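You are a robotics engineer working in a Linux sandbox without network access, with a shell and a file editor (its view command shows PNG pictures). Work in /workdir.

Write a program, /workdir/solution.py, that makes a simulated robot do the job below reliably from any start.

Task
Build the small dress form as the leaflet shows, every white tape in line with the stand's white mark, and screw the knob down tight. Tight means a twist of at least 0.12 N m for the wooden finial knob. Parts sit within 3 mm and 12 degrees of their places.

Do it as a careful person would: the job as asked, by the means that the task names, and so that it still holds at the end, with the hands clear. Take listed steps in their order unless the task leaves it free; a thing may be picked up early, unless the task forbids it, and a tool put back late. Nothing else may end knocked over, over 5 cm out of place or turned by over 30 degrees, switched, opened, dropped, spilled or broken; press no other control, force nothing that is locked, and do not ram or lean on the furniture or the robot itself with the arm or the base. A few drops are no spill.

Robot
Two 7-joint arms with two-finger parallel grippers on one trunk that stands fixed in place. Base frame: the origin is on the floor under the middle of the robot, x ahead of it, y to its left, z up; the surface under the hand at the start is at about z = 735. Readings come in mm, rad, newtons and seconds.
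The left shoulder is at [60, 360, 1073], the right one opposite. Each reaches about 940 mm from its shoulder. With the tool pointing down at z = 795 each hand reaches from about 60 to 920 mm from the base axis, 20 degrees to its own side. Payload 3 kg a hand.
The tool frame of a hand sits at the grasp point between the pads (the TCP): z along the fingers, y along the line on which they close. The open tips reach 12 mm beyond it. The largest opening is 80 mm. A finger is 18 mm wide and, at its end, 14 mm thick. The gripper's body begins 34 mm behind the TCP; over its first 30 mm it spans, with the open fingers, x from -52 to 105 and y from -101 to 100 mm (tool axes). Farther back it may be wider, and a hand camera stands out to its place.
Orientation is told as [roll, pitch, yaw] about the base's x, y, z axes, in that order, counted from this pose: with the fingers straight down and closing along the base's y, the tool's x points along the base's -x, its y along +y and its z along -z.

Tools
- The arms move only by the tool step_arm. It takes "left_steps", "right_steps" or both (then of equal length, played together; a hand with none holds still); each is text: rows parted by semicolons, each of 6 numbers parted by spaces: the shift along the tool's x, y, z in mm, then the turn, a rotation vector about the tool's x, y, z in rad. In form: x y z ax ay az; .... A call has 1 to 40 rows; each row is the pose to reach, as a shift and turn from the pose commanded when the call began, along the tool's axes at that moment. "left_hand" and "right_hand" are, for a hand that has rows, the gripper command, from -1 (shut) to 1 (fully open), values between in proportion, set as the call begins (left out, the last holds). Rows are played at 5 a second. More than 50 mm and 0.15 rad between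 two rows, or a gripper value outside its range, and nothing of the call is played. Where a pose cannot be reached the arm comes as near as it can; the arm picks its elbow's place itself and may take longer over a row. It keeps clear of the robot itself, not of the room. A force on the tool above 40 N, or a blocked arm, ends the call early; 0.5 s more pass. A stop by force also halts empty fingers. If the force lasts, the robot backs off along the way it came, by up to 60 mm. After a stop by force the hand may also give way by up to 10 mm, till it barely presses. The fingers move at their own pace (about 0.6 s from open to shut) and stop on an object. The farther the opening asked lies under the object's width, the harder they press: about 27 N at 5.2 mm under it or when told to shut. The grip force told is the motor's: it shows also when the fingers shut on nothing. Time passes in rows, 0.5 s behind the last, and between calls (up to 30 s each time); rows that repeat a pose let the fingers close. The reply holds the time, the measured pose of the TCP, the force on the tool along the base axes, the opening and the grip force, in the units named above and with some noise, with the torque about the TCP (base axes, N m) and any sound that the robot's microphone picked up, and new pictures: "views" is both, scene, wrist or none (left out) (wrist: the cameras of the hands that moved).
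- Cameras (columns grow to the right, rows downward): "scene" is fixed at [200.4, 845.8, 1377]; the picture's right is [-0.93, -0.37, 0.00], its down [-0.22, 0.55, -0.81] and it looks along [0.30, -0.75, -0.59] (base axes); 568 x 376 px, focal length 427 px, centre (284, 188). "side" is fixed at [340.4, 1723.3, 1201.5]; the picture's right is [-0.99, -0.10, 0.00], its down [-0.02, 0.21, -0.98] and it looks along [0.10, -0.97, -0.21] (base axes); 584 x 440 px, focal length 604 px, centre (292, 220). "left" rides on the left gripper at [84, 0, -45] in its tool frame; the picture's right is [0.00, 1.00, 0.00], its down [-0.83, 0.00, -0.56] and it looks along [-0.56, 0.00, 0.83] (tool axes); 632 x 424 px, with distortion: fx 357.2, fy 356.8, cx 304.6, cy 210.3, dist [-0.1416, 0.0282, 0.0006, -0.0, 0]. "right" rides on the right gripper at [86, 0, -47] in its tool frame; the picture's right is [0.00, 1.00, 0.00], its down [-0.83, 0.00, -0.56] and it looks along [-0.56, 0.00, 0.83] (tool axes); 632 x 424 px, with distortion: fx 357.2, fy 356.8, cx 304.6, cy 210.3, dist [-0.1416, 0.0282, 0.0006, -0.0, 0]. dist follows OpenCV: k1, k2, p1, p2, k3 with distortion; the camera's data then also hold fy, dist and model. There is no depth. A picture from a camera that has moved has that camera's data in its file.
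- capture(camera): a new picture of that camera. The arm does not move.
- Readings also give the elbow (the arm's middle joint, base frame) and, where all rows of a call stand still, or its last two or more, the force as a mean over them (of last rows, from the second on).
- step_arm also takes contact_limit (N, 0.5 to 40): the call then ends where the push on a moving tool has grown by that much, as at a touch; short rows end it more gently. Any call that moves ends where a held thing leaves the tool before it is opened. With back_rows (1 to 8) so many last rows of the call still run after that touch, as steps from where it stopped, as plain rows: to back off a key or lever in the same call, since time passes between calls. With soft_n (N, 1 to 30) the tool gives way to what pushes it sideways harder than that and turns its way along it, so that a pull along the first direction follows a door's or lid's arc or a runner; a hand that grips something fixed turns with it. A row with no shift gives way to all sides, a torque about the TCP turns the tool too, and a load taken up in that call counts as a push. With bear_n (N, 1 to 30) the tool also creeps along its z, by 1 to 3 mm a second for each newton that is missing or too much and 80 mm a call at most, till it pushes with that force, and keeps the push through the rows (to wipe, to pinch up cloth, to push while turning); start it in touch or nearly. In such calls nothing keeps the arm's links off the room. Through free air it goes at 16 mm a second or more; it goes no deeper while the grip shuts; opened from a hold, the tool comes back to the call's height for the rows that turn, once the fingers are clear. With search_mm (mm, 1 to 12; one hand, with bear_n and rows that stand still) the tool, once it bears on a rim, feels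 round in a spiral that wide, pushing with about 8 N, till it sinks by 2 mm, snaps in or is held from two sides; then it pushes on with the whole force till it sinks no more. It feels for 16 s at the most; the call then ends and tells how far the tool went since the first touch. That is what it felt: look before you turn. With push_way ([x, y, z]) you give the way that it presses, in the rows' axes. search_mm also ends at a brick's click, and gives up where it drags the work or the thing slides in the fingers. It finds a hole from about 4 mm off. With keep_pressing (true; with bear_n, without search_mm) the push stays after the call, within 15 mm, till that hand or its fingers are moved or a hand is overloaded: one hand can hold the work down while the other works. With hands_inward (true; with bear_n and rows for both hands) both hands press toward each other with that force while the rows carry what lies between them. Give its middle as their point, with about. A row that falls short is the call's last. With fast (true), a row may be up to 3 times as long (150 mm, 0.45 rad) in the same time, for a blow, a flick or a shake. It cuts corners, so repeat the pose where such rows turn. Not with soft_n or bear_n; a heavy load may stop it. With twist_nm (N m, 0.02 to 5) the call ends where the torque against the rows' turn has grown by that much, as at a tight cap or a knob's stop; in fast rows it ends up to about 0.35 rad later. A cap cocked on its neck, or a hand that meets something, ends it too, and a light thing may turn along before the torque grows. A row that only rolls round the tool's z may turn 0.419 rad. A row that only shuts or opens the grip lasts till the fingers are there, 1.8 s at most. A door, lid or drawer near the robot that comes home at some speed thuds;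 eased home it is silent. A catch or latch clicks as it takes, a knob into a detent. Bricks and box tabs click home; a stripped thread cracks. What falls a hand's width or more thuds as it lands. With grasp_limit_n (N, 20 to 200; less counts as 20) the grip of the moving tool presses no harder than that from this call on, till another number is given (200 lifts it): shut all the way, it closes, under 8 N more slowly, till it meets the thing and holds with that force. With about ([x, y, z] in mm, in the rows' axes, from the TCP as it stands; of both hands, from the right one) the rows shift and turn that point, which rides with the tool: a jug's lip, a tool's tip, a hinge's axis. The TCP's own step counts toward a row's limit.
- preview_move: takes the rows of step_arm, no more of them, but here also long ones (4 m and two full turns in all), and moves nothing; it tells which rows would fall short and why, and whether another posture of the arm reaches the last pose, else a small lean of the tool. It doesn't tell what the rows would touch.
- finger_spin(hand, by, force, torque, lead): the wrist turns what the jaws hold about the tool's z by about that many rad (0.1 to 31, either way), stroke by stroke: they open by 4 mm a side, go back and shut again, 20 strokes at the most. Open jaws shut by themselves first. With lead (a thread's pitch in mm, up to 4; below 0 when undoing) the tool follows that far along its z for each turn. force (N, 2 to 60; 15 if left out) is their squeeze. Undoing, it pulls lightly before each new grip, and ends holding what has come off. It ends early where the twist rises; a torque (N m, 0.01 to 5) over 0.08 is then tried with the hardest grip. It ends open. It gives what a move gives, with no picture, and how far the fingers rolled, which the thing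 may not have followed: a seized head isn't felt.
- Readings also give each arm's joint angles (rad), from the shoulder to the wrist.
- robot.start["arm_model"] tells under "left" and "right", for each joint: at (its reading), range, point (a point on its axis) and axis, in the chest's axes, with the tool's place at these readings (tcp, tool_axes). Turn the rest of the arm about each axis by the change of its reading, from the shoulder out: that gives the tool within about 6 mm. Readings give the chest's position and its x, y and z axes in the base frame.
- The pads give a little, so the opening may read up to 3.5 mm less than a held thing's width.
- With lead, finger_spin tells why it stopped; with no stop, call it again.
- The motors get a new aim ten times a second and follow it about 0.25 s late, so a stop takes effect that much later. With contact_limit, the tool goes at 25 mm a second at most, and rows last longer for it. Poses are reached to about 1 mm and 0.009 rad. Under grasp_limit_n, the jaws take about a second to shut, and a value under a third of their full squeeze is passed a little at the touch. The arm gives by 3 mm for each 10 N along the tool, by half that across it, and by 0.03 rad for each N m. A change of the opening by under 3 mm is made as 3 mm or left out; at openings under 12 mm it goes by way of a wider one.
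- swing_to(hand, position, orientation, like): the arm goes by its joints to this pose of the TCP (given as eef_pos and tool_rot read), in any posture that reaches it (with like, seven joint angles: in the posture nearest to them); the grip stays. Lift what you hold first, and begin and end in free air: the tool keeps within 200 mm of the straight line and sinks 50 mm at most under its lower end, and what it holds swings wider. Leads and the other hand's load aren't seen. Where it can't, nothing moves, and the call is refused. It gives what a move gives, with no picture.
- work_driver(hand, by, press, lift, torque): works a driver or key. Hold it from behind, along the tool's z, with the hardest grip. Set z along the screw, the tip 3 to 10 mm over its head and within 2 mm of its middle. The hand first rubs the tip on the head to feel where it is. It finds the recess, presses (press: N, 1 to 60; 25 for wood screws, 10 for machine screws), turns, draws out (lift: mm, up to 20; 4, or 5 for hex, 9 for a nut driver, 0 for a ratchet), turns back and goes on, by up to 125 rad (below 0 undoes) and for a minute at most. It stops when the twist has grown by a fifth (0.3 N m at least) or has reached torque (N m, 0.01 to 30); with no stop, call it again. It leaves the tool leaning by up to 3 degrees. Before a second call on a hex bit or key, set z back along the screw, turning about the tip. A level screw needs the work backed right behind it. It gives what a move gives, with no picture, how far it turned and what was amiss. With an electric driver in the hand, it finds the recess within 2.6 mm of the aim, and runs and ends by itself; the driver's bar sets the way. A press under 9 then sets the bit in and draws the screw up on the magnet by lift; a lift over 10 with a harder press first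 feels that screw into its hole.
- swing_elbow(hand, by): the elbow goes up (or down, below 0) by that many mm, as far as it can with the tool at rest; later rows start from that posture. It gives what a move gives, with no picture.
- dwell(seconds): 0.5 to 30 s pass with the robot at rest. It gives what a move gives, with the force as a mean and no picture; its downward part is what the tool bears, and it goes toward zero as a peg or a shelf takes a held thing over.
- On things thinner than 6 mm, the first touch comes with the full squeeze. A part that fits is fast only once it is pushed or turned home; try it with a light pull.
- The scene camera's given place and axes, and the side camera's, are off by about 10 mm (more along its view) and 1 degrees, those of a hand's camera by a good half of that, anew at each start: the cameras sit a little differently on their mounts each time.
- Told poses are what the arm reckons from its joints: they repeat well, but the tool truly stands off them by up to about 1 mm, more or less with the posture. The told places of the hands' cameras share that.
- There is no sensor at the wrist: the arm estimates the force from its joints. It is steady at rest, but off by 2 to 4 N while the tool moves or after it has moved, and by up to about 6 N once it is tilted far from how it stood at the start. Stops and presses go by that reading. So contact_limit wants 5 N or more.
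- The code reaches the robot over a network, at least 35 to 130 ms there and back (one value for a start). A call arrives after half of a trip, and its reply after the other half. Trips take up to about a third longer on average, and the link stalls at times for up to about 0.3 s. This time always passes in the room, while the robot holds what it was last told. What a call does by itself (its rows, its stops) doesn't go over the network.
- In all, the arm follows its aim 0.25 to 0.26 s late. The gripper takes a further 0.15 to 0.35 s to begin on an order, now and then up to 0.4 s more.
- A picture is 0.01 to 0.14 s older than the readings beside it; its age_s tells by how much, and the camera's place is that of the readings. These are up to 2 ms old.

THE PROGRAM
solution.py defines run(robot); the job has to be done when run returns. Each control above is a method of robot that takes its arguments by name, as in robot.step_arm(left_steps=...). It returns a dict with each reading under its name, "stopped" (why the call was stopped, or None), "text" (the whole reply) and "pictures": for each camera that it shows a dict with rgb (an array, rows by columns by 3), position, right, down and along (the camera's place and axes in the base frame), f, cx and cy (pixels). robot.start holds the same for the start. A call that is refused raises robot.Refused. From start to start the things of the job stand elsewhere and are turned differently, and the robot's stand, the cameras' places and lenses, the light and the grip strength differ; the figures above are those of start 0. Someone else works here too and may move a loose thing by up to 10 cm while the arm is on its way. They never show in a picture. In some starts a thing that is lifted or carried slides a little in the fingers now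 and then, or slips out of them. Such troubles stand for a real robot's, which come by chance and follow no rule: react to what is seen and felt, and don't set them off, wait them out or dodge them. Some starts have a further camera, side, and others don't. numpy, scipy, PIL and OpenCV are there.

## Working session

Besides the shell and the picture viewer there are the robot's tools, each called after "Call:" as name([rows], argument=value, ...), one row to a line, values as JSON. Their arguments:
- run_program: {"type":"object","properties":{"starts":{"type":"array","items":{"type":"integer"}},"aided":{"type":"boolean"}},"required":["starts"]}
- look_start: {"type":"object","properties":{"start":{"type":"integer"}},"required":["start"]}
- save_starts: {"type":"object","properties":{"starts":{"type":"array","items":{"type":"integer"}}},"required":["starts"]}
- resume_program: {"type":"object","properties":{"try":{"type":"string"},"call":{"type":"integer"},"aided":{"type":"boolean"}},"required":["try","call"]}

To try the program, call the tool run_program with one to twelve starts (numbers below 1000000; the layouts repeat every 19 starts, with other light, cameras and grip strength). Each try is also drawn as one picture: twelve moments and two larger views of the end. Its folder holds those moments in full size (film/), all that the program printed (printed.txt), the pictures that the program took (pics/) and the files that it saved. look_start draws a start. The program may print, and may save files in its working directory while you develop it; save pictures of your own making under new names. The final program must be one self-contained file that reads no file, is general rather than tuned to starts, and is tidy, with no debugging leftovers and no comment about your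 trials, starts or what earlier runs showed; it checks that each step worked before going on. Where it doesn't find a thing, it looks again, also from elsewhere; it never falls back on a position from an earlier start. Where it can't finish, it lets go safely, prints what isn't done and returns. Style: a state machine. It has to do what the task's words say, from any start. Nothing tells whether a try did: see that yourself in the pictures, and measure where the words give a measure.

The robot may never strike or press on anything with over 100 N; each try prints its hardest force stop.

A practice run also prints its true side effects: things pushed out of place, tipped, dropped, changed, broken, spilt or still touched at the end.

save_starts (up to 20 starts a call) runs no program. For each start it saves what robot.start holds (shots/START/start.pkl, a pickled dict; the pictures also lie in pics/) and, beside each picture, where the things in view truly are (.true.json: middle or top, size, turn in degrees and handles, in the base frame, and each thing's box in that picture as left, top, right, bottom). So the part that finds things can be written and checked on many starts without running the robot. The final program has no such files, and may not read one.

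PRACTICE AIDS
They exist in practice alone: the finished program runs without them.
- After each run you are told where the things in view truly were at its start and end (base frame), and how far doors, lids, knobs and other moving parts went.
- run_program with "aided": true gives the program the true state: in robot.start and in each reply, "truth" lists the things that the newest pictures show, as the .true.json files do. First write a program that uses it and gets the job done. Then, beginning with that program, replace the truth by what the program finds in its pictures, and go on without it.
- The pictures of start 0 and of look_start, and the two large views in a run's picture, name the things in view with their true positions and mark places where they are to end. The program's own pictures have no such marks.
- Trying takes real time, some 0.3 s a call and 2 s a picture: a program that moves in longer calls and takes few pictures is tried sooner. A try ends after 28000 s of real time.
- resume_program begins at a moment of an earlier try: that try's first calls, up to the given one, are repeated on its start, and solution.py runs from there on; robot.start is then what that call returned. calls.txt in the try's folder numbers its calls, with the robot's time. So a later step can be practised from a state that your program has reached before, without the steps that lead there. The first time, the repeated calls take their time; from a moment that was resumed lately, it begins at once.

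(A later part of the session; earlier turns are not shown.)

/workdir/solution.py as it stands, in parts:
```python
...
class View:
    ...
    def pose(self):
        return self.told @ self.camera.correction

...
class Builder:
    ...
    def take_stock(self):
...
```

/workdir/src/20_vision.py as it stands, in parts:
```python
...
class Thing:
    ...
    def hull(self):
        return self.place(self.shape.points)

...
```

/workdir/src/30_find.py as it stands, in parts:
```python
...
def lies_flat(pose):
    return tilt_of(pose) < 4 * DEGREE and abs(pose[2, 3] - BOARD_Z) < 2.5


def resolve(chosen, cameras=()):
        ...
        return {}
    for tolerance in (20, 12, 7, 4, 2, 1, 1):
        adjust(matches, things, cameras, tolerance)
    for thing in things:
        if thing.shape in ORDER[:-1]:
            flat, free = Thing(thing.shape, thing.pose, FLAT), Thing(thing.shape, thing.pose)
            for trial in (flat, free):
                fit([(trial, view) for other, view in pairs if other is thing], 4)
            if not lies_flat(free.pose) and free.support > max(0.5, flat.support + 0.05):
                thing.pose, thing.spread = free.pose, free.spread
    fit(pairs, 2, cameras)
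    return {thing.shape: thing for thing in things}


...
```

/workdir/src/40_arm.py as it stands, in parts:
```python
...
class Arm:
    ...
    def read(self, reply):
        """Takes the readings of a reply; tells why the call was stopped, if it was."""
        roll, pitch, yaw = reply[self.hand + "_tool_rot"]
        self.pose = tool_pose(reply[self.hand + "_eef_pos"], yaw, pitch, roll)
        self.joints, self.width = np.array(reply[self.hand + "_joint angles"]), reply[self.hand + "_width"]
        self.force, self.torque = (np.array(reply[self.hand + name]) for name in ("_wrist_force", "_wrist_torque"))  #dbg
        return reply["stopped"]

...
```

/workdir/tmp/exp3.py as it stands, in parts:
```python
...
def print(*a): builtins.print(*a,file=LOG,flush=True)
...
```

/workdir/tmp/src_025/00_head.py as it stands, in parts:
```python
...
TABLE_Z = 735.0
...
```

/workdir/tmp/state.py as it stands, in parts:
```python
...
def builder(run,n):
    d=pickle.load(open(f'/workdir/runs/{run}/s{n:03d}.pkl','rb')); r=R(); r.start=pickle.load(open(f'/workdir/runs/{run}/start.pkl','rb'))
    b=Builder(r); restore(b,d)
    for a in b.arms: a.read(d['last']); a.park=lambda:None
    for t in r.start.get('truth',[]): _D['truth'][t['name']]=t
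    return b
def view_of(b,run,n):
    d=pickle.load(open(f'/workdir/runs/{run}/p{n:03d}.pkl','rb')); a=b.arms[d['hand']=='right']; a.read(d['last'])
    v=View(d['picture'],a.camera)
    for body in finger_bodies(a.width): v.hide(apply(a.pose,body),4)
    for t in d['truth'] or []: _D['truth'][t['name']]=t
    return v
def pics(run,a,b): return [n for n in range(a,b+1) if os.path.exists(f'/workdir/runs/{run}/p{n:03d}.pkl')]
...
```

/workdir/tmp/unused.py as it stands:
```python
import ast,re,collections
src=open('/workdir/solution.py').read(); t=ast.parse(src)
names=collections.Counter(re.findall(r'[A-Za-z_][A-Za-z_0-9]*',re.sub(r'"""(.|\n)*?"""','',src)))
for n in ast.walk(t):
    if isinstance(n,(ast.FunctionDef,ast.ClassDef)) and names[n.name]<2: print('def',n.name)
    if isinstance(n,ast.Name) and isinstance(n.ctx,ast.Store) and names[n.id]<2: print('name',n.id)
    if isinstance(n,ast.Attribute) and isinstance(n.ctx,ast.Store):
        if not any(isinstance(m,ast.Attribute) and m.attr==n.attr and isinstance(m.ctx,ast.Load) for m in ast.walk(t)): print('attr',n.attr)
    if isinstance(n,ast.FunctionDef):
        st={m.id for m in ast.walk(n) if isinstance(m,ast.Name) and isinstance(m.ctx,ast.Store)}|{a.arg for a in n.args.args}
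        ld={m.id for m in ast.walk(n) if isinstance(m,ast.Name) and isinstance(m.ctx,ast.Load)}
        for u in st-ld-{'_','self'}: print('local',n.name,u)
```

```bash
cd /workdir && grep -v swing runs/045_start130/log.txt | sed -n '18,110p' | cut -c1-170; grep -n "red slice" runs/041_start130/log.txt | cut -c1-170
```

```text
237  439   53 held orange slice [524.6 -29.3 1024.3] yaw 169 tilt 1 s0.88 ERR [0.6 -0.3 0.3] 1.2 T1 slid [-0.7 -0.4 0.6 1.4 -0.3 0.9] 41.90 k237_orangeslice.jpg
237  439   53 stand stand [524.2 -33.6 750.0] yaw 171 tilt 0 s0.84 ERR [0.2 0.4] -0.4 T0 mark 0.63 k237_stand.jpg
237  439   53 miss [0.4 0.5 -17.3 1.4 -0.2 1.4]
237  439   53 THREAD
239  442   57 thread [0.1 -0.0 -0.5 -0.1 0.1 0.1] [-1.0 -0.6 0.4]
240  442   57 still orange slice [525.2 -29.2 986.3] yaw 171 tilt 1 s0.90 ERR [1.2 -0.2 0.3] 0.7 T1 [-0.2 -0.4 0.1 0.8 -0.0 0.0] depth 20.61 k240_orangeslice.jpg
240  442   57 LET_GO
244  446   62 INSPECT
246  450   64 seat orange slice [0.3 0.2 1.2 -0.2 0.3 2.0] merit 0.78 k246_orangeslice.jpg
246  450   64 PLAN_NEXT
246  450   64 RECOVER
248  453   66 LOOK_ROUND
266  482   83 TAKE_STOCK
266  482   84 stand stand [524.2 -33.0 750.3] yaw 171 tilt 0 s0.82 ERR [0.2 1.0] -0.1 T0
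266  482   84 seat red slice [0.2 -0.1 -2.9 0.3 0.3 0.8] merit 0.08 k266_redslice.jpg
266  482   87   pink slice [632.7 -342.8 752.0] yaw -28 tilt 0 s0.99 ERR [-0.3 0.2 0.0] 0.1 T0
266  482   87   neck cap [504.6 145.6 746.6] yaw -1 tilt 0 s0.92 ERR [0.6 0.6 0.6]  T0
266  482   87   knob [307.4 -330.6 756.5] yaw -0 tilt 0 s0.96 ERR [-0.6 1.4 0.5]  T0
266  482   87   neck [466.3 -378.4 749.0] yaw 0 tilt 0 s0.91 ERR [-0.7 0.6 -0.0]  T0
266  482   87   red slice [405.7 413.5 741.3] yaw 34 tilt 4 s0.99 ERR [-0.3 7.5 -9.7] -1.9 T0
267  486   88 PLAN_NEXT
267  486   91 RECOVER
269  491   93 LOOK_ROUND
288  520  111 TAKE_STOCK
288  520  112 stand stand [524.0 -33.1 750.5] yaw 171 tilt 0 s0.82 ERR [0.0 0.9] -0.2 T0
288  520  112 seat red slice [0.1 -0.2 -3.6 0.4 0.2 1.0] merit 0.09 k288_redslice.jpg
288  520  114   pink slice [632.5 -342.9 752.0] yaw -28 tilt 0 s0.99 ERR [-0.5 0.1 0.0] -0.0 T0
288  520  114   neck cap [504.4 145.4 746.6] yaw -0 tilt 0 s0.91 ERR [0.4 0.4 0.6]  T0
288  520  114   knob [307.1 -330.5 756.5] yaw -0 tilt 0 s0.99 ERR [-0.9 1.5 0.5]  T0
288  520  114   neck [466.2 -378.4 749.0] yaw 0 tilt 0 s0.93 ERR [-0.8 0.6 -0.0]  T0
288  520  114   red slice [405.7 413.6 741.2] yaw 34 tilt 4 s0.99 ERR [-0.3 7.6 -9.8] -1.7 T0
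289  523  116 PLAN_NEXT
289  523  118 RECOVER
291  529  121 LOOK_ROUND
310  557  138 TAKE_STOCK
310  557  139 stand stand [524.1 -33.3 750.6] yaw 171 tilt 0 s0.83 ERR [0.1 0.7] -0.2 T0
310  557  139 seat red slice [0.2 -0.3 -3.9 0.4 0.2 2.0] merit 0.09 k310_redslice.jpg
310  557  141   pink slice [632.6 -343.1 752.0] yaw -28 tilt 0 s0.99 ERR [-0.4 -0.1 0.0] -0.0 T0
310  557  141   neck cap [504.3 145.7 746.5] yaw -1 tilt 0 s0.93 ERR [0.3 0.7 0.5]  T0
310  557  141   knob [307.0 -331.1 756.5] yaw -1 tilt 0 s0.99 ERR [-1.0 0.9 0.5]  T0
310  557  141   neck [466.3 -378.7 749.0] yaw -0 tilt 0 s0.93 ERR [-0.7 0.3 -0.0]  T0
310  557  141   red slice [406.2 406.3 751.0] yaw 37 tilt 0 s0.94 ERR [0.2 0.3 -0.0] 0.7 T0
310  557  141 LOOK_ROUND
328  585  159 TAKE_STOCK
328  585  161 stand stand [524.1 -33.4 750.5] yaw 171 tilt 0 s0.81 ERR [0.1 0.6] -0.2 T0
328  585  161 seat red slice [0.3 -0.2 -3.0 0.5 0.2 3.2] merit 0.07 k328_redslice.jpg
328  585  166   pink slice [632.3 -343.2 752.0] yaw -28 tilt 0 s0.99 ERR [-0.7 -0.2 -0.0] 0.0 T0
328  585  166   neck [465.9 -378.8 749.0] yaw -0 tilt 0 s0.90 ERR [-1.1 0.2 -0.0]  T0
328  585  166   knob [306.9 -331.3 756.5] yaw -0 tilt 0 s0.97 ERR [-1.1 0.7 0.5]  T0
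328  585  166   neck cap [504.4 145.5 746.6] yaw -1 tilt 0 s0.91 ERR [0.4 0.5 0.6]  T0
328  585  166   red slice [405.7 406.4 751.0] yaw 36 tilt 0 s0.93 ERR [-0.3 0.4 -0.0] 0.4 T0
329  592  169 PLAN_NEXT
329  592  172 plan left red slice True 65.10 [410.5 409.9 754.5 0.0 0.0 36.4]
329  592  172 APPROACH
332  601  176 seen red slice [405.8 406.4 751.1] yaw 35 tilt 0 s0.76 ERR [-0.2 0.4 0.1] -0.7 T0 merit 0.76 k332_redslice.jpg
334  605  178 GRASP
335  605  179 between 0.90 [-0.4 -0.4 -0.8 0.4 0.2 1.0] k335_redslice.jpg
336  608  180 width 42.20 [-1.8 -0.4 -0.6]
337  610  182 ALIGN
340  616  187 held red slice [525.0 -29.8 1025.1] yaw 172 tilt 1 s0.97 ERR [0.0 -0.8 1.1] -0.3 T6 slid [0.4 0.9 0.1 -1.4 -0.1 -1.0] 39.90 k340_redslice.jpg
340  616  187 stand stand [524.4 -34.2 750.0] yaw 171 tilt 0 s0.77 ERR [0.4 -0.2] -0.2 T0 mark 0.68 k340_stand.jpg
340  616  187 miss [0.1 0.4 -18.1 1.4 -0.2 -0.9]
340  616  187 THREAD
342  620  192 thread [0.2 0.2 0.8 -0.0 -0.2 -0.1] [-2.3 -4.0 1.6]
343  620  193 still red slice [525.4 -29.3 987.9] yaw 172 tilt 1 s0.99 ERR [-0.6 -1.3 0.9] -0.5 T5 [0.2 0.3 -0.1 -1.2 0.2 -0.8] depth 19.04 k343_redslice.jpg
343  620  193 LET_GO
347  624  197 INSPECT
349  626  199 seat red slice [0.2 0.1 0.1 0.4 -0.4 0.4] merit 0.72 k349_redslice.jpg
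349  626  199 PLAN_NEXT
349  626  199 plan right pink slice True 58.20 [627.0 -340.4 754.5 0.0 -0.0 152.0]
349  626  199 APPROACH
352  630  202 seen pink slice [631.7 -342.8 752.1] yaw -28 tilt 0 s0.89 ERR [-1.3 0.2 0.1] 0.1 T0 merit 0.89 k352_pinkslice.jpg
354  634  204 GRASP
355  634  204 between 0.87 [0.7 -0.1 -0.3 0.0 0.1 0.5] k355_pinkslice.jpg
356  637  206 width 32.70 [0.4 0.4 0.1]
357  639  208 ALIGN
360  646  214 held pink slice [524.2 -32.6 1026.3] yaw 171 tilt 2 s0.88 ERR [0.2 -0.6 -0.7] 0.2 T3 slid [0.4 0.6 -0.3 -1.9 -0.7 -0.6] 32.70 k360_pinkslice.jpg
360  646  214 stand stand [523.1 -33.5 750.0] yaw 171 tilt 0 s0.82 ERR [-0.9 0.5] -0.4 T0 mark 0.64 k360_stand.jpg
360  646  214 miss [-0.9 0.6 -18.4 -1.9 1.0 -0.7]
360  646  214 THREAD
362  649  219 thread [-0.0 0.1 0.7 -0.1 -0.0 -0.3] [-1.6 -1.7 1.7]
363  649  219 still pink slice [523.4 -32.0 988.8] yaw 170 tilt 1 s0.98 ERR [0.4 -0.0 -0.2] 0.4 T1 [-0.1 0.0 -0.1 -1.0 -0.1 -0.2] depth 19.18 k363_pinkslice.jpg
363  649  219 LET_GO
367  653  224 INSPECT
369  657  227 seat pink slice [0.4 -0.1 0.7 -0.1 0.0 0.3] merit 0.84 k369_pinkslice.jpg
369  657  227 PLAN_NEXT
369  657  228 plan right neck True 38.00 [465.9 -378.8 754.5 -0.0 0.0 120.0]
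369  657  228 APPROACH
372  662  230 seen neck [465.5 -378.1 749.0] yaw 0 tilt 0 s0.86 ERR [-1.5 0.9 0.0]  T0 merit 0.86 k372_neck.jpg
374  665  232 GRASP
375  665  233 between 0.86 [0.7 -0.2 -0.5 -0.1 -0.0 0.0] k375_neck.jpg
376  668  235 width 19.10 [-0.8 0.8 1.6]
377  670  237 ALIGN
40: 50   90  186   red slice [406.2 406.3 751.0] yaw 37 tilt 0 s0.94 ERR [0.2 0.3 -0.0] 0.6 T0
88: 92  194  267   red slice [405.6 413.4 741.0] yaw 34 tilt 4 s0.99 ERR [-0.4 7.4 -10.0] -1.6 T0
240:236  436  492   red slice [405.9 406.0 751.0] yaw 36 tilt 0 s0.93 ERR [-0.1 0.0 -0.0] 0.4 T0
259:254  465  529   red slice [405.9 406.2 751.0] yaw 37 tilt 0 s0.90 ERR [-0.1 0.2 -0.0] 0.7 T0
277:269  500  572   red slice [406.0 406.4 751.0] yaw 37 tilt 0 s0.92 ERR [-0.0 0.4 -0.0] 0.6 T0
```

```bash
cd /workdir && cat tmp/t_stock.py; python - <<'EOF'
p='src/30_find.py'; s=open(p).read()
s=s.replace('''            if not lies_flat(free.pose) and free.support > max(0.5, flat.support + 0.05):
''','''            sunk = free.hull[:, 2].min() < TABLE_Z - 2
            if not (sunk or lies_flat(free.pose)) and free.support > max(0.5, flat.support + 0.05):
''')
open(p,'w').write(s)
EOF
grep -h -E "^ *[0-9]+ +[0-9]+ +[0-9]+ +  [a-z]" runs/03[6-9]*/log.txt runs/04*/log.txt | grep -v "tilt 0 " | grep -v topple | cut -c1-150 | head -40
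```

```text
import state
from state import *
import time
for run in sys.argv[1:]:
    L=[l for l in open(f'/workdir/runs/{run}/log.txt') if 'TAKE_STOCK' in l]; n=int(L[0].split()[0])
    b=builder(run,n); b.views=[view_of(b,run,k) for k in pics(run,0,n)]; b.round=1; out=[]
    def note(*a):
        if a[0] in (' ','stand'):
            s=a[1]; e=np.array(s.split('ERR [')[1].split(']')[0].split(),float); tl=float(s.split('tilt ')[1].split()[0]); T=float(s.split(' T')[-1]); y=s.split('ERR [')[1].split(']')[1].split('T')[0].strip()
            if norm(e)>3 or abs(tl-T)>3 or (y and abs(float(y))>3): out.append(s)
    state.note=note
    t=time.time(); st=b.take_stock(); print(run,st,len(b.loose),'%.0fs'%(time.time()-t),*out,sep='\n   ' if out else ' ')
 50   89  103   yellow slice [342.3 -455.7 746.4] yaw 42 tilt 8 s0.99 ERR [-0.7 -1.7 -3.6] -1.5 T12
 50   90  108   neck cap [344.7 -20.0 746.5] yaw 177 tilt 19 s0.00 ERR [-2.3 0.0 0.5]  T22
116  241  236   purple slice [530.6 -348.6 747.9] yaw -141 tilt 2 s0.94 ERR [-0.4 -1.6 -3.1] 0.1 T0
116  241  236   teal slice [370.4 -169.2 748.4] yaw -123 tilt 3 s0.94 ERR [-1.6 0.8 -2.6] 0.1 T0
116  241  236   neck cap [344.8 -19.0 744.2] yaw -180 tilt 19 s0.00 ERR [-2.2 1.0 -1.8]  T22
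116  241  236   column [554.7 -47.6 763.1] yaw 28 tilt 13 s0.00 ERR [-2.3 1.4 5.1]  T90
116  241  236   knob [558.3 -250.1 754.2] yaw 90 tilt 61 s0.00 ERR [-1.7 -0.1 -0.8]  T70
173  355  349   neck cap [344.8 -19.4 745.0] yaw 178 tilt 19 s0.00 ERR [-2.2 0.6 -1.0]  T22
173  355  349   column [556.0 -49.2 757.2] yaw -16 tilt 89 s0.00 ERR [-1.0 -0.2 -0.8]  T90
173  355  349   knob [523.4 -209.3 754.7] yaw 46 tilt 58 s0.00 ERR [-1.6 -0.3 -0.3]  T68
246  511  485   neck cap [344.8 -19.9 745.3] yaw 178 tilt 19 s0.00 ERR [-2.2 0.1 -0.7]  T22
246  511  485   knob [589.8 -166.1 755.2] yaw -94 tilt 66 s0.00 ERR [-1.2 -0.1 0.2]  T68
 49   87   99   yellow slice [475.3 -518.6 748.5] yaw 120 tilt 6 s0.91 ERR [-0.7 0.4 -0.5] 0.7 T7
 49   87   99   neck [580.1 -505.0 748.6] yaw -79 tilt 21 s0.00 ERR [-0.9 1.0 1.6]  T22
113  238  235   yellow slice [475.4 -519.0 747.8] yaw 120 tilt 5 s0.92 ERR [-0.6 0.0 -1.2] 1.2 T7
113  238  235   neck [580.7 -505.6 746.2] yaw -80 tilt 22 s0.00 ERR [-0.3 0.4 -0.8]  T22
113  238  235   column [489.1 75.6 757.1] yaw 14 tilt 89 s0.00 ERR [0.1 -0.4 -0.9]  T90
113  238  235   knob [500.4 -327.2 755.6] yaw 45 tilt 62 s0.00 ERR [-0.6 0.8 0.6]  T71
138  295  299   yellow slice [475.6 -519.3 747.4] yaw 121 tilt 6 s0.95 ERR [-0.4 -0.3 -1.6] 1.6 T7
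138  295  299   neck [581.0 -505.7 745.9] yaw -79 tilt 22 s0.00 ERR [-0.0 0.3 -1.1]  T22
138  295  299   column [488.6 75.6 757.3] yaw 13 tilt 91 s0.00 ERR [-0.4 -0.4 -0.7]  T90
138  295  299   knob [500.3 -327.3 755.2] yaw 44 tilt 64 s0.00 ERR [-0.7 0.7 0.2]  T71
164  356  355   yellow slice [475.7 -519.1 747.2] yaw 120 tilt 5 s0.93 ERR [-0.3 -0.1 -1.8] 1.0 T7
164  356  355   neck [580.6 -504.9 748.4] yaw -93 tilt 17 s0.00 ERR [-0.4 1.1 1.4]  T22
164  356  355   column [488.9 75.5 757.0] yaw 14 tilt 90 s0.00 ERR [-0.1 -0.5 -1.0]  T90
164  356  355   knob [500.5 -326.9 755.6] yaw 44 tilt 64 s0.00 ERR [-0.5 1.1 0.6]  T71
190  417  407   yellow slice [475.8 -518.7 748.4] yaw 120 tilt 5 s0.92 ERR [-0.2 0.3 -0.6] 1.4 T7
190  417  407   neck [580.9 -505.3 747.3] yaw -81 tilt 21 s0.00 ERR [-0.1 0.7 0.3]  T22
190  417  407   column [489.0 75.6 757.0] yaw 14 tilt 89 s0.00 ERR [0.0 -0.4 -1.0]  T90
190  417  407   knob [500.5 -327.3 755.6] yaw 44 tilt 63 s0.00 ERR [-0.5 0.7 0.6]  T71
216  477  470   yellow slice [475.8 -518.8 748.2] yaw 120 tilt 5 s0.93 ERR [-0.2 0.2 -0.8] 1.1 T7
216  477  470   neck [580.8 -505.3 747.3] yaw -84 tilt 21 s0.00 ERR [-0.2 0.7 0.3]  T22
216  477  470   column [488.3 75.9 757.2] yaw 13 tilt 91 s0.00 ERR [-0.7 -0.1 -0.8]  T90
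216  477  470   knob [500.5 -327.2 755.7] yaw 44 tilt 62 s0.00 ERR [-0.5 0.8 0.7]  T71
242  538  526   yellow slice [475.6 -519.1 747.9] yaw 120 tilt 5 s0.92 ERR [-0.4 -0.1 -1.1] 1.0 T7
242  538  526   column [488.6 75.8 757.7] yaw 13 tilt 91 s0.00 ERR [-0.4 -0.2 -0.3]  T90
242  538  526   knob [500.4 -327.4 755.3] yaw 44 tilt 61 s0.00 ERR [-0.6 0.6 0.3]  T71
267  597  587   yellow slice [475.8 -519.4 747.1] yaw 121 tilt 5 s0.94 ERR [-0.2 -0.4 -1.9] 1.6 T7
267  597  587   neck [580.9 -505.4 747.6] yaw -87 tilt 19 s0.00 ERR [-0.1 0.6 0.6]  T22
267  597  587   column [488.6 75.6 757.1] yaw 13 tilt 91 s0.00 ERR [-0.4 -0.4 -0.9]  T90
```

```bash
cd /workdir && python - <<'EOF'
p='src/30_find.py'; s=open(p).read()
s=s.replace('''            sunk = free.hull[:, 2].min() < TABLE_Z - 2
''','''            sunk = free.pose[2, 3] < TABLE_Z - 1
''')
open(p,'w').write(s)
EOF
cd tmp; export OMP_NUM_THREADS=1 OPENBLAS_NUM_THREADS=1; cat > t_red.py <<'EOF'
import state
from state import *
b=builder('041_start130',92); b.views=[view_of(b,'041_start130',k) for k in pics('041_start130',74,92)]; b.round=1
print(b.take_stock())
EOF
timeout 200 python t_red.py; cd ..; python build.py final; awk 'length>120 {print FILENAME": "FNR}' solution.py; python tmp/unused.py | head -40; python build.py
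```

```text
stand stand [523.9 -33.2 750.3] yaw 171 tilt 0 s0.82 ERR [-0.1 0.8] -0.0 T0
seat column [0.2 -0.0 -0.9 0.0 0.3 -0.0] merit 0.02 k000_column.jpg
  orange slice [416.7 176.8 751.0] yaw -159 tilt 0 s0.91 ERR [0.7 -0.2 -0.0] -0.4 T0
  pink slice [632.5 -342.7 752.0] yaw -28 tilt 0 s0.99 ERR [-0.5 0.3 0.0] -0.1 T0
  purple slice [436.5 -244.4 751.0] yaw -119 tilt 0 s0.93 ERR [1.5 0.6 -0.0] -0.3 T0
  blue slice [573.0 410.1 751.0] yaw -34 tilt 0 s0.96 ERR [-0.0 1.1 -0.0] 0.7 T0
  neck cap [504.3 145.6 746.6] yaw -0 tilt 0 s0.92 ERR [0.3 0.6 0.6]  T0
  knob [307.5 -331.0 756.5] yaw -1 tilt 0 s0.99 ERR [-0.5 1.0 0.5]  T0
  teal slice [342.6 -70.8 751.0] yaw 125 tilt 0 s0.98 ERR [-0.4 0.2 0.0] 0.9 T0
  column [326.6 -191.2 761.0] yaw 0 tilt 0 s0.97 ERR [-0.4 0.8 0.0]  T0
  green slice [534.1 270.6 751.0] yaw 10 tilt 0 s0.89 ERR [0.1 -0.4 -0.0] -0.5 T0
  neck [466.3 -378.3 749.0] yaw 0 tilt 0 s0.90 ERR [-0.7 0.7 -0.0]  T0
  yellow slice [345.1 -503.8 751.0] yaw 42 tilt 0 s0.86 ERR [0.1 3.2 6.0] 0.1 T0
  red slice [406.0 405.8 751.0] yaw 37 tilt 0 s0.91 ERR [-0.0 -0.2 -0.0] 0.7 T0
State.PLAN_NEXT
1840 lines
def look_round
def calibrate
def take_stock
def plan_next
def approach
def grasp
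def set_aside
def align
def thread
def let_go
def inspect
def steady_form
def screw
def tighten
def release
def recover
def give_up
1937 lines
```

```bash
cd /workdir && grep -E "yellow" runs/041_start130/log.txt | head -8 | cut -c1-170
```

```text
 50   90  186   yellow slice [341.4 -454.7 747.6] yaw 43 tilt 10 s0.99 ERR [-1.6 -0.7 -2.4] -0.2 T12
 67  150  229 plan right yellow slice False 77.40 [341.3 -455.3 751.1 7.5 20.5 -44.9]
 70  157  234 seen yellow slice [337.3 -451.0 751.0] yaw 29 tilt 0 s0.03 ERR [-7.7 56.0 6.0] -12.6 T0 merit 0.01 k070_yellowslice.jpg
 92  194  267   yellow slice [343.8 -508.4 742.1] yaw 39 tilt 4 s1.00 ERR [-1.2 -1.4 -2.9] -2.7 T0
 92  194  268 plan right yellow slice False 77.40 [343.6 -508.2 745.6 -0.1 -12.2 129.3]
 95  207  276 seen yellow slice [343.6 -506.8 745.4] yaw 42 tilt 0 s0.90 ERR [-1.4 0.2 0.4] 0.5 T0 merit 0.90 k095_yellowslice.jpg
 98  210  279 between 0.85 [0.4 0.0 0.1 -0.0 -0.4 0.1] k098_yellowslice.jpg
105  224  291 seen yellow slice [343.4 -506.1 745.3] yaw 41 tilt 0 s0.90 ERR [-1.6 -0.1 0.3] 0.1 T0 merit 0.90 k105_yellowslice.jpg
```

Call:
run_program(starts=[134,135,136,137,138,139,140,141], aided=true)

```text
start 134: the program ran to its end; ended at 890 s after 488 calls; force stops 0; side effects: none; picture: runs/046_start134/film.png
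truly, at the start (base frame, mm): iron dress form stand middle [329.0, 39.0, 869.0], turned 179.0 degrees; turned column middle [369.0, 211.0, 761.0], turned -43.0 degrees; purple felt slice middle [454.0, 12.0, 751.0], turned 105.0 degrees; blue felt slice middle [455.0, 312.0, 751.0], turned 173.0 degrees; teal felt slice middle [471.0, -183.0, 751.0], turned 156.0 degrees; green felt slice middle [591.0, 48.0, 751.0], turned 84.0 degrees; yellow felt slice middle [395.0, -405.0, 750.0], turned 141.0 degrees; orange felt slice middle [566.0, 414.0, 751.0], turned 78.0 degrees; red felt slice middle [326.0, 461.0, 751.0], turned -136.0 degrees; pink felt slice middle [574.0, -53.0, 752.0], turned 40.0 degrees; cream felt neck middle [343.0, -326.0, 749.0], turned 173.0 degrees; brass neck cap middle [321.0, 357.0, 746.0], turned 18.0 degrees; wooden finial knob middle [269.0, -295.0, 756.0], turned 30.0 degrees; dress form leaflet middle [794.0, 174.0, 868.0], turned -103.0 degrees; dress form project board middle [425.0, 40.0, 738.0], turned -90.0 degrees
truly, at the end (base frame, mm): iron dress form stand middle [329.0, 39.0, 869.0], turned 177.0 degrees; turned column middle [328.0, 39.0, 779.0], turned -164.0 degrees; purple felt slice middle [329.0, 38.0, 809.0], turned 177.0 degrees; blue felt slice middle [328.0, 38.0, 829.0], turned 177.0 degrees; teal felt slice middle [328.0, 38.0, 849.0], turned 177.0 degrees; green felt slice middle [329.0, 40.0, 869.0], turned 177.0 degrees; yellow felt slice middle [329.0, 42.0, 889.0], turned 179.0 degrees; orange felt slice middle [329.0, 44.0, 909.0], turned 178.0 degrees; red felt slice middle [329.0, 44.0, 929.0], turned 178.0 degrees; pink felt slice middle [328.0, 41.0, 950.0], turned 178.0 degrees; cream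 felt neck middle [328.0, 39.0, 969.0], turned -124.0 degrees; brass neck cap middle [329.0, 39.0, 982.0], turned -33.0 degrees; wooden finial knob middle [329.0, 39.0, 1003.0], turned 27.0 degrees
purple slice: it was set aside to be taken anew
green slice: it was set aside to be taken anew
column: on the stand
purple slice: on the stand
blue slice: on the stand
teal slice: on the stand
green slice: on the stand
yellow slice: on the stand
orange slice: on the stand
neck cap: it was set aside to be taken anew
red slice: there is no room to take it
red slice: there is no room to take it
red slice: on the stand
pink slice: on the stand
neck: on the stand
neck cap: on the stand
knob: on the stand
knob: tight
The dress form is built.

start 135: the program ran to its end; ended at 834 s after 465 calls; force stops 0; side effects: none; picture: runs/046_start135/film.png
truly, at the start (base frame, mm): iron dress form stand middle [520.0, -60.0, 869.0], turned -90.0 degrees; turned column middle [403.0, -127.0, 761.0], turned 164.0 degrees; purple felt slice middle [479.0, -455.0, 751.0], turned 36.0 degrees; blue felt slice middle [537.0, 318.0, 751.0], turned -125.0 degrees; teal felt slice middle [382.0, -229.0, 751.0], turned 56.0 degrees; green felt slice middle [600.0, 122.0, 751.0], turned 40.0 degrees; yellow felt slice middle [376.0, -447.0, 751.0], turned 71.0 degrees; orange felt slice middle [336.0, 135.0, 751.0], turned 124.0 degrees; red felt slice middle [329.0, -21.0, 751.0], turned 9.0 degrees; pink felt slice middle [633.0, -182.0, 752.0], turned 161.0 degrees; cream felt neck middle [291.0, -369.0, 748.0], turned 133.0 degrees; brass neck cap middle [414.0, 23.0, 746.0], turned -88.0 degrees; wooden finial knob middle [519.0, -150.0, 756.0], turned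 89.0 degrees; dress form project board middle [475.0, -60.0, 738.0], turned -90.0 degrees; dress form leaflet middle [828.0, 154.0, 868.0], turned -88.0 degrees
truly, at the end (base frame, mm): iron dress form stand middle [520.0, -59.0, 869.0], turned -91.0 degrees; turned column middle [520.0, -59.0, 779.0], turned 161.0 degrees; purple felt slice middle [521.0, -60.0, 809.0], turned -93.0 degrees; blue felt slice middle [522.0, -60.0, 829.0], turned -93.0 degrees; teal felt slice middle [521.0, -59.0, 849.0], turned -90.0 degrees; green felt slice middle [519.0, -59.0, 869.0], turned -90.0 degrees; yellow felt slice middle [516.0, -59.0, 889.0], turned -91.0 degrees; orange felt slice middle [515.0, -59.0, 909.0], turned -92.0 degrees; red felt slice middle [515.0, -59.0, 929.0], turned -90.0 degrees; pink felt slice middle [519.0, -59.0, 950.0], turned -90.0 degrees; cream felt neck middle [520.0, -59.0, 969.0], turned -8.0 degrees; brass neck cap middle [520.0, -59.0, 982.0], turned -59.0 degrees; wooden finial knob middle [520.0, -59.0, 1003.0], turned 69.0 degrees
neck: it was set aside to be taken anew
knob: it was set aside to be taken anew
column: on the stand
purple slice: on the stand
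blue slice: on the stand
teal slice: on the stand
green slice: on the stand
yellow slice: on the stand
orange slice: on the stand
red slice: on the stand
pink slice: on the stand
neck: on the stand
neck cap: it isn't where it was
neck cap: on the stand
knob: on the stand
knob: tight
The dress form is built.

start 136: the program ran to its end; ended at 751 s after 406 calls; force stops 0; side effects: none; picture: runs/046_start136/film.png
truly, at the start (base frame, mm): iron dress form stand middle [472.0, 73.0, 869.0], turned -166.0 degrees; turned column middle [403.0, 433.0, 761.0], turned -24.0 degrees; purple felt slice middle [273.0, -267.0, 751.0], turned 6.0 degrees; blue felt slice middle [523.0, 433.0, 751.0], turned 57.0 degrees; teal felt slice middle [391.0, -213.0, 751.0], turned 4.0 degrees; green felt slice middle [563.0, 281.0, 751.0], turned 27.0 degrees; yellow felt slice middle [381.0, -133.0, 751.0], turned 2.0 degrees; orange felt slice middle [302.0, 168.0, 751.0], turned -57.0 degrees; red felt slice middle [304.0, 359.0, 751.0], turned 157.0 degrees; pink felt slice middle [554.0, -122.0, 752.0], turned 22.0 degrees; cream felt neck middle [447.0, -433.0, 749.0], turned -68.0 degrees; brass neck cap middle [292.0, 54.0, 746.0], turned -155.0 degrees; wooden finial knob middle [348.0, 59.0, 756.0], turned -143.0 degrees; dress form leaflet middle [748.0, 162.0, 868.0], turned -93.0 degrees; dress form project board middle [423.0, 0.0, 738.0], turned -90.0 degrees
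truly, at the end (base frame, mm): iron dress form stand middle [472.0, 73.0, 869.0], turned -168.0 degrees; turned column middle [472.0, 72.0, 779.0], turned -106.0 degrees; purple felt slice middle [472.0, 71.0, 809.0], turned -167.0 degrees; blue felt slice middle [472.0, 72.0, 829.0], turned -167.0 degrees; teal felt slice middle [472.0, 72.0, 849.0], turned -167.0 degrees; green felt slice middle [472.0, 73.0, 869.0], turned -167.0 degrees; yellow felt slice middle [471.0, 76.0, 889.0], turned -167.0 degrees; orange felt slice middle [471.0, 78.0, 909.0], turned -166.0 degrees; red felt slice middle [471.0, 77.0, 929.0], turned -167.0 degrees; pink felt slice middle [471.0, 74.0, 950.0], turned -167.0 degrees; cream felt neck middle [472.0, 73.0, 969.0], turned -162.0 degrees; brass neck cap middle [472.0, 73.0, 982.0], turned -76.0 degrees; wooden finial knob middle [472.0, 73.0, 1003.0], turned 170.0 degrees
column: on the stand
purple slice: on the stand
blue slice: on the stand
teal slice: on the stand
green slice: on the stand
yellow slice: on the stand
orange slice: on the stand
red slice: on the stand
pink slice: on the stand
neck: on the stand
neck cap: on the stand
knob: on the stand
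knob: tight
The dress form is built.

start 137: the program ran to its end; ended at 693 s after 398 calls; force stops 0; side effects: none; picture: runs/046_start137/film.png
truly, at the start (base frame, mm): iron dress form stand middle [474.0, -13.0, 869.0], turned 81.0 degrees; turned column middle [318.0, 65.0, 761.0], turned 138.0 degrees; purple felt slice middle [498.0, -156.0, 751.0], turned -95.0 degrees; blue felt slice middle [535.0, 394.0, 751.0], turned 75.0 degrees; teal felt slice middle [350.0, -153.0, 751.0], turned -6.0 degrees; green felt slice middle [602.0, 142.0, 751.0], turned 96.0 degrees; yellow felt slice middle [428.0, -467.0, 749.0], turned -60.0 degrees; orange felt slice middle [441.0, 197.0, 751.0], turned -15.0 degrees; red felt slice middle [307.0, 209.0, 751.0], turned -75.0 degrees; pink felt slice middle [627.0, -283.0, 752.0], turned 23.0 degrees; cream felt neck middle [291.0, -80.0, 748.0], turned 24.0 degrees; brass neck cap middle [449.0, 114.0, 746.0], turned 167.0 degrees; wooden finial knob middle [427.0, -142.0, 756.0], turned 136.0 degrees; dress form project board middle [475.0, -10.0, 738.0], turned -90.0 degrees
truly, at the end (base frame, mm): iron dress form stand middle [473.0, -14.0, 869.0], turned 80.0 degrees; turned column middle [474.0, -13.0, 779.0], turned -132.0 degrees; purple felt slice middle [472.0, -14.0, 809.0], turned 78.0 degrees; blue felt slice middle [471.0, -14.0, 829.0], turned 80.0 degrees; teal felt slice middle [472.0, -14.0, 849.0], turned 80.0 degrees; green felt slice middle [474.0, -14.0, 869.0], turned 80.0 degrees; yellow felt slice middle [477.0, -14.0, 889.0], turned 81.0 degrees; orange felt slice middle [478.0, -15.0, 909.0], turned 80.0 degrees; red felt slice middle [478.0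, -15.0, 929.0], turned 80.0 degrees; pink felt slice middle [475.0, -14.0, 950.0], turned 79.0 degrees; cream felt neck middle [473.0, -14.0, 969.0], turned 99.0 degrees; brass neck cap middle [473.0, -14.0, 982.0], turned 175.0 degrees; wooden finial knob middle [473.0, -14.0, 1003.0], turned 45.0 degrees
column: on the stand
purple slice: on the stand
blue slice: on the stand
teal slice: on the stand
green slice: on the stand
yellow slice: on the stand
orange slice: on the stand
red slice: on the stand
pink slice: on the stand
neck: on the stand
neck cap: on the stand
knob: on the stand
knob: tight
The dress form is built.

start 138: the program ran to its end; ended at 798 s after 445 calls; force stops 0; side effects: none; picture: runs/046_start138/film.png
truly, at the start (base frame, mm): iron dress form stand middle [471.0, 108.0, 869.0], turned 75.0 degrees; turned column middle [298.0, 151.0, 761.0], turned 15.0 degrees; purple felt slice middle [405.0, -205.0, 751.0], turned 114.0 degrees; blue felt slice middle [548.0, 428.0, 751.0], turned 142.0 degrees; teal felt slice middle [273.0, -259.0, 751.0], turned 68.0 degrees; green felt slice middle [547.0, 318.0, 751.0], turned 123.0 degrees; yellow felt slice middle [448.0, -93.0, 751.0], turned 67.0 degrees; orange felt slice middle [390.0, 284.0, 751.0], turned 6.0 degrees; red felt slice middle [268.0, 267.0, 751.0], turned -75.0 degrees; pink felt slice middle [639.0, -372.0, 746.0], turned 110.0 degrees; cream felt neck middle [274.0, 88.0, 749.0], turned 83.0 degrees; brass neck cap middle [276.0, 387.0, 746.0], turned -76.0 degrees; wooden finial knob middle [261.0, -66.0, 756.0], turned -70.0 degrees; dress form leaflet middle [756.0, 168.0, 868.0], turned -89.0 degrees; dress form project board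 middle [425.0, 22.0, 738.0], turned -90.0 degrees
truly, at the end (base frame, mm): iron dress form stand middle [471.0, 108.0, 869.0], turned 74.0 degrees; turned column middle [471.0, 109.0, 779.0], turned 97.0 degrees; purple felt slice middle [469.0, 109.0, 809.0], turned 74.0 degrees; blue felt slice middle [469.0, 109.0, 829.0], turned 74.0 degrees; teal felt slice middle [470.0, 109.0, 849.0], turned 74.0 degrees; green felt slice middle [472.0, 108.0, 869.0], turned 74.0 degrees; yellow felt slice middle [474.0, 107.0, 889.0], turned 73.0 degrees; orange felt slice middle [476.0, 107.0, 909.0], turned 74.0 degrees; red felt slice middle [476.0, 107.0, 929.0], turned 74.0 degrees; pink felt slice middle [472.0, 107.0, 950.0], turned 74.0 degrees; cream felt neck middle [471.0, 108.0, 968.0], turned 45.0 degrees; brass neck cap middle [471.0, 108.0, 982.0], turned 26.0 degrees; wooden finial knob middle [471.0, 108.0, 1003.0], turned -71.0 degrees
green slice: it was set aside to be taken anew
red slice: it was set aside to be taken anew
column: on the stand
purple slice: on the stand
blue slice: on the stand
teal slice: on the stand
green slice: on the stand
yellow slice: on the stand
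orange slice: on the stand
red slice: on the stand
pink slice: on the stand
neck: on the stand
neck cap: on the stand
knob: on the stand
knob: tight
The dress form is built.

start 139: the program ran to its end; ended at 843 s after 466 calls; force stops 0; side effects: none; picture: runs/046_start139/film.png
truly, at the start (base frame, mm): iron dress form stand middle [573.0, -58.0, 869.0], turned -90.0 degrees; turned column middle [471.0, -125.0, 761.0], turned 36.0 degrees; purple felt slice middle [476.0, -413.0, 751.0], turned 171.0 degrees; blue felt slice middle [524.0, 364.0, 751.0], turned 15.0 degrees; teal felt slice middle [413.0, -45.0, 751.0], turned 172.0 degrees; green felt slice middle [633.0, 99.0, 751.0], turned 137.0 degrees; yellow felt slice middle [448.0, -506.0, 750.0], turned -131.0 degrees; orange felt slice middle [460.0, 108.0, 751.0], turned 36.0 degrees; red felt slice middle [402.0, 290.0, 751.0], turned -39.0 degrees; pink felt slice middle [622.0, -423.0, 752.0], turned -58.0 degrees; cream felt neck middle [362.0, -160.0, 749.0], turned 156.0 degrees; brass neck cap middle [574.0, -160.0, 746.0], turned 55.0 degrees; wooden finial knob middle [377.0, -372.0, 756.0], turned 8.0 degrees; dress form project board middle [528.0, -58.0, 738.0], turned -90.0 degrees
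truly, at the end (base frame, mm): iron dress form stand middle [573.0, -57.0, 869.0], turned -92.0 degrees; turned column middle [573.0, -57.0, 779.0], turned 86.0 degrees; purple felt slice middle [574.0, -57.0, 809.0], turned -92.0 degrees; blue felt slice middle [575.0, -57.0, 829.0], turned -92.0 degrees; teal felt slice middle [574.0, -57.0, 849.0], turned -91.0 degrees; green felt slice middle [572.0, -57.0, 869.0], turned -92.0 degrees; yellow felt slice middle [569.0, -57.0, 889.0], turned -91.0 degrees; orange felt slice middle [568.0, -56.0, 909.0], turned -93.0 degrees; red felt slice middle [568.0, -57.0, 929.0], turned -92.0 degrees; pink felt slice middle [571.0, -57.0, 950.0], turned -92.0 degrees; cream felt neck middle [573.0, -57.0, 969.0], turned -106.0 degrees; brass neck cap middle [573.0, -57.0, 982.0], turned -32.0 degrees; wooden finial knob middle [573.0, -57.0, 1003.0], turned 179.0 degrees
neck cap: it was set aside to be taken anew
knob: it was set aside to be taken anew
column: on the stand
purple slice: on the stand
blue slice: on the stand
teal slice: it isn't where it was
teal slice: on the stand
green slice: on the stand
yellow slice: on the stand
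orange slice: on the stand
red slice: on the stand
pink slice: on the stand
neck: on the stand
neck cap: on the stand
knob: on the stand
knob: tight
The dress form is built.

start 140: the program ran to its end; ended at 744 s after 404 calls; force stops 0; side effects: none; picture: runs/046_start140/film.png
truly, at the start (base frame, mm): iron dress form stand middle [613.0, -28.0, 869.0], turned -179.0 degrees; turned column middle [423.0, -112.0, 761.0], turned 146.0 degrees; purple felt slice middle [621.0, -318.0, 751.0], turned 101.0 degrees; blue felt slice middle [594.0, 223.0, 751.0], turned -43.0 degrees; teal felt slice middle [463.0, -329.0, 751.0], turned -120.0 degrees; green felt slice middle [643.0, 80.0, 751.0], turned 76.0 degrees; yellow felt slice middle [491.0, -199.0, 751.0], turned 12.0 degrees; orange felt slice middle [461.0, 268.0, 751.0], turned 46.0 degrees; red felt slice middle [424.0, 16.0, 751.0], turned 46.0 degrees; pink felt slice middle [707.0, -220.0, 752.0], turned -164.0 degrees; cream felt neck middle [557.0, -469.0, 749.0], turned 111.0 degrees; brass neck cap middle [404.0, 138.0, 746.0], turned 106.0 degrees; wooden finial knob middle [501.0, -75.0, 756.0], turned 39.0 degrees; dress form project board middle [582.0, -101.0, 738.0], turned -90.0 degrees; dress form leaflet middle [966.0, 34.0, 868.0], turned -76.0 degrees
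truly, at the end (base frame, mm): iron dress form stand middle [614.0, -29.0, 869.0], turned 177.0 degrees; turned column middle [614.0, -29.0, 779.0], turned -137.0 degrees; purple felt slice middle [614.0, -31.0, 809.0], turned 179.0 degrees; blue felt slice middle [614.0, -31.0, 829.0], turned -180.0 degrees; teal felt slice middle [614.0, -30.0, 849.0], turned 178.0 degrees; green felt slice middle [614.0, -28.0, 869.0], turned 177.0 degrees; yellow felt slice middle [614.0, -25.0, 889.0], turned 177.0 degrees; orange felt slice middle [614.0, -24.0, 909.0], turned 178.0 degrees; red felt slice middle [615.0, -24.0, 929.0], turned 175.0 degrees; pink felt slice middle [614.0, -27.0, 950.0], turned 177.0 degrees; cream felt neck middle [614.0, -29.0, 969.0], turned 174.0 degrees; brass neck cap middle [614.0, -29.0, 982.0], turned 80.0 degrees; wooden finial knob middle [614.0, -29.0, 1003.0], turned -82.0 degrees
column: on the stand
purple slice: on the stand
blue slice: on the stand
teal slice: on the stand
green slice: on the stand
yellow slice: on the stand
orange slice: on the stand
red slice: on the stand
pink slice: on the stand
neck: on the stand
neck cap: on the stand
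knob: on the stand
knob: tight
The dress form is built.

start 141: the program ran to its end; ended at 849 s after 455 calls; force stops 0; side effects: none; picture: runs/046_start141/film.png
truly, at the start (base frame, mm): iron dress form stand middle [464.0, -77.0, 869.0], turned -25.0 degrees; turned column middle [328.0, -163.0, 761.0], turned 102.0 degrees; purple felt slice middle [371.0, -358.0, 751.0], turned -152.0 degrees; blue felt slice middle [505.0, 296.0, 751.0], turned 15.0 degrees; teal felt slice middle [263.0, -210.0, 751.0], turned 96.0 degrees; green felt slice middle [492.0, 54.0, 751.0], turned 156.0 degrees; yellow felt slice middle [452.0, -499.0, 751.0], turned -3.0 degrees; orange felt slice middle [279.0, 74.0, 751.0], turned -46.0 degrees; red felt slice middle [295.0, 240.0, 751.0], turned -33.0 degrees; pink felt slice middle [563.0, -419.0, 752.0], turned 72.0 degrees; cream felt neck middle [579.0, -555.0, 749.0], turned 148.0 degrees; brass neck cap middle [445.0, -239.0, 746.0], turned 27.0 degrees; wooden finial knob middle [425.0, -182.0, 756.0], turned 32.0 degrees; dress form leaflet middle [785.0, -12.0, 868.0], turned -88.0 degrees; dress form project board middle [436.0, -125.0, 738.0], turned -90.0 degrees
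truly, at the end (base frame, mm): iron dress form stand middle [463.0, -76.0, 869.0], turned -26.0 degrees; turned column middle [463.0, -76.0, 779.0], turned 24.0 degrees; purple felt slice middle [464.0, -75.0, 809.0], turned -25.0 degrees; blue felt slice middle [463.0, -74.0, 829.0], turned -25.0 degrees; teal felt slice middle [463.0, -75.0, 849.0], turned -26.0 degrees; green felt slice middle [463.0, -77.0, 869.0], turned -26.0 degrees; yellow felt slice middle [461.0, -80.0, 889.0], turned -26.0 degrees; orange felt slice middle [461.0, -81.0, 909.0], turned -26.0 degrees; red felt slice middle [461.0, -81.0, 929.0], turned -26.0 degrees; pink felt slice middle [462.0, -78.0, 950.0], turned -26.0 degrees; cream felt neck middle [463.0, -76.0, 968.0], turned 152.0 degrees; brass neck cap middle [463.0, -76.0, 982.0], turned 161.0 degrees; wooden finial knob middle [463.0, -76.0, 1003.0], turned 147.0 degrees
green slice: it was set aside to be taken anew
column: on the stand
purple slice: on the stand
blue slice: on the stand
teal slice: on the stand
green slice: on the stand
yellow slice: on the stand
orange slice: on the stand
red slice: on the stand
pink slice: the right arm didn't get where it should: stopped (right hand): the held thing left the tool; the commanded pose is now the measured one
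pink slice: on the stand
neck: on the stand
neck cap: on the stand
knob: on the stand
knob: tight
The dress form is built.
```

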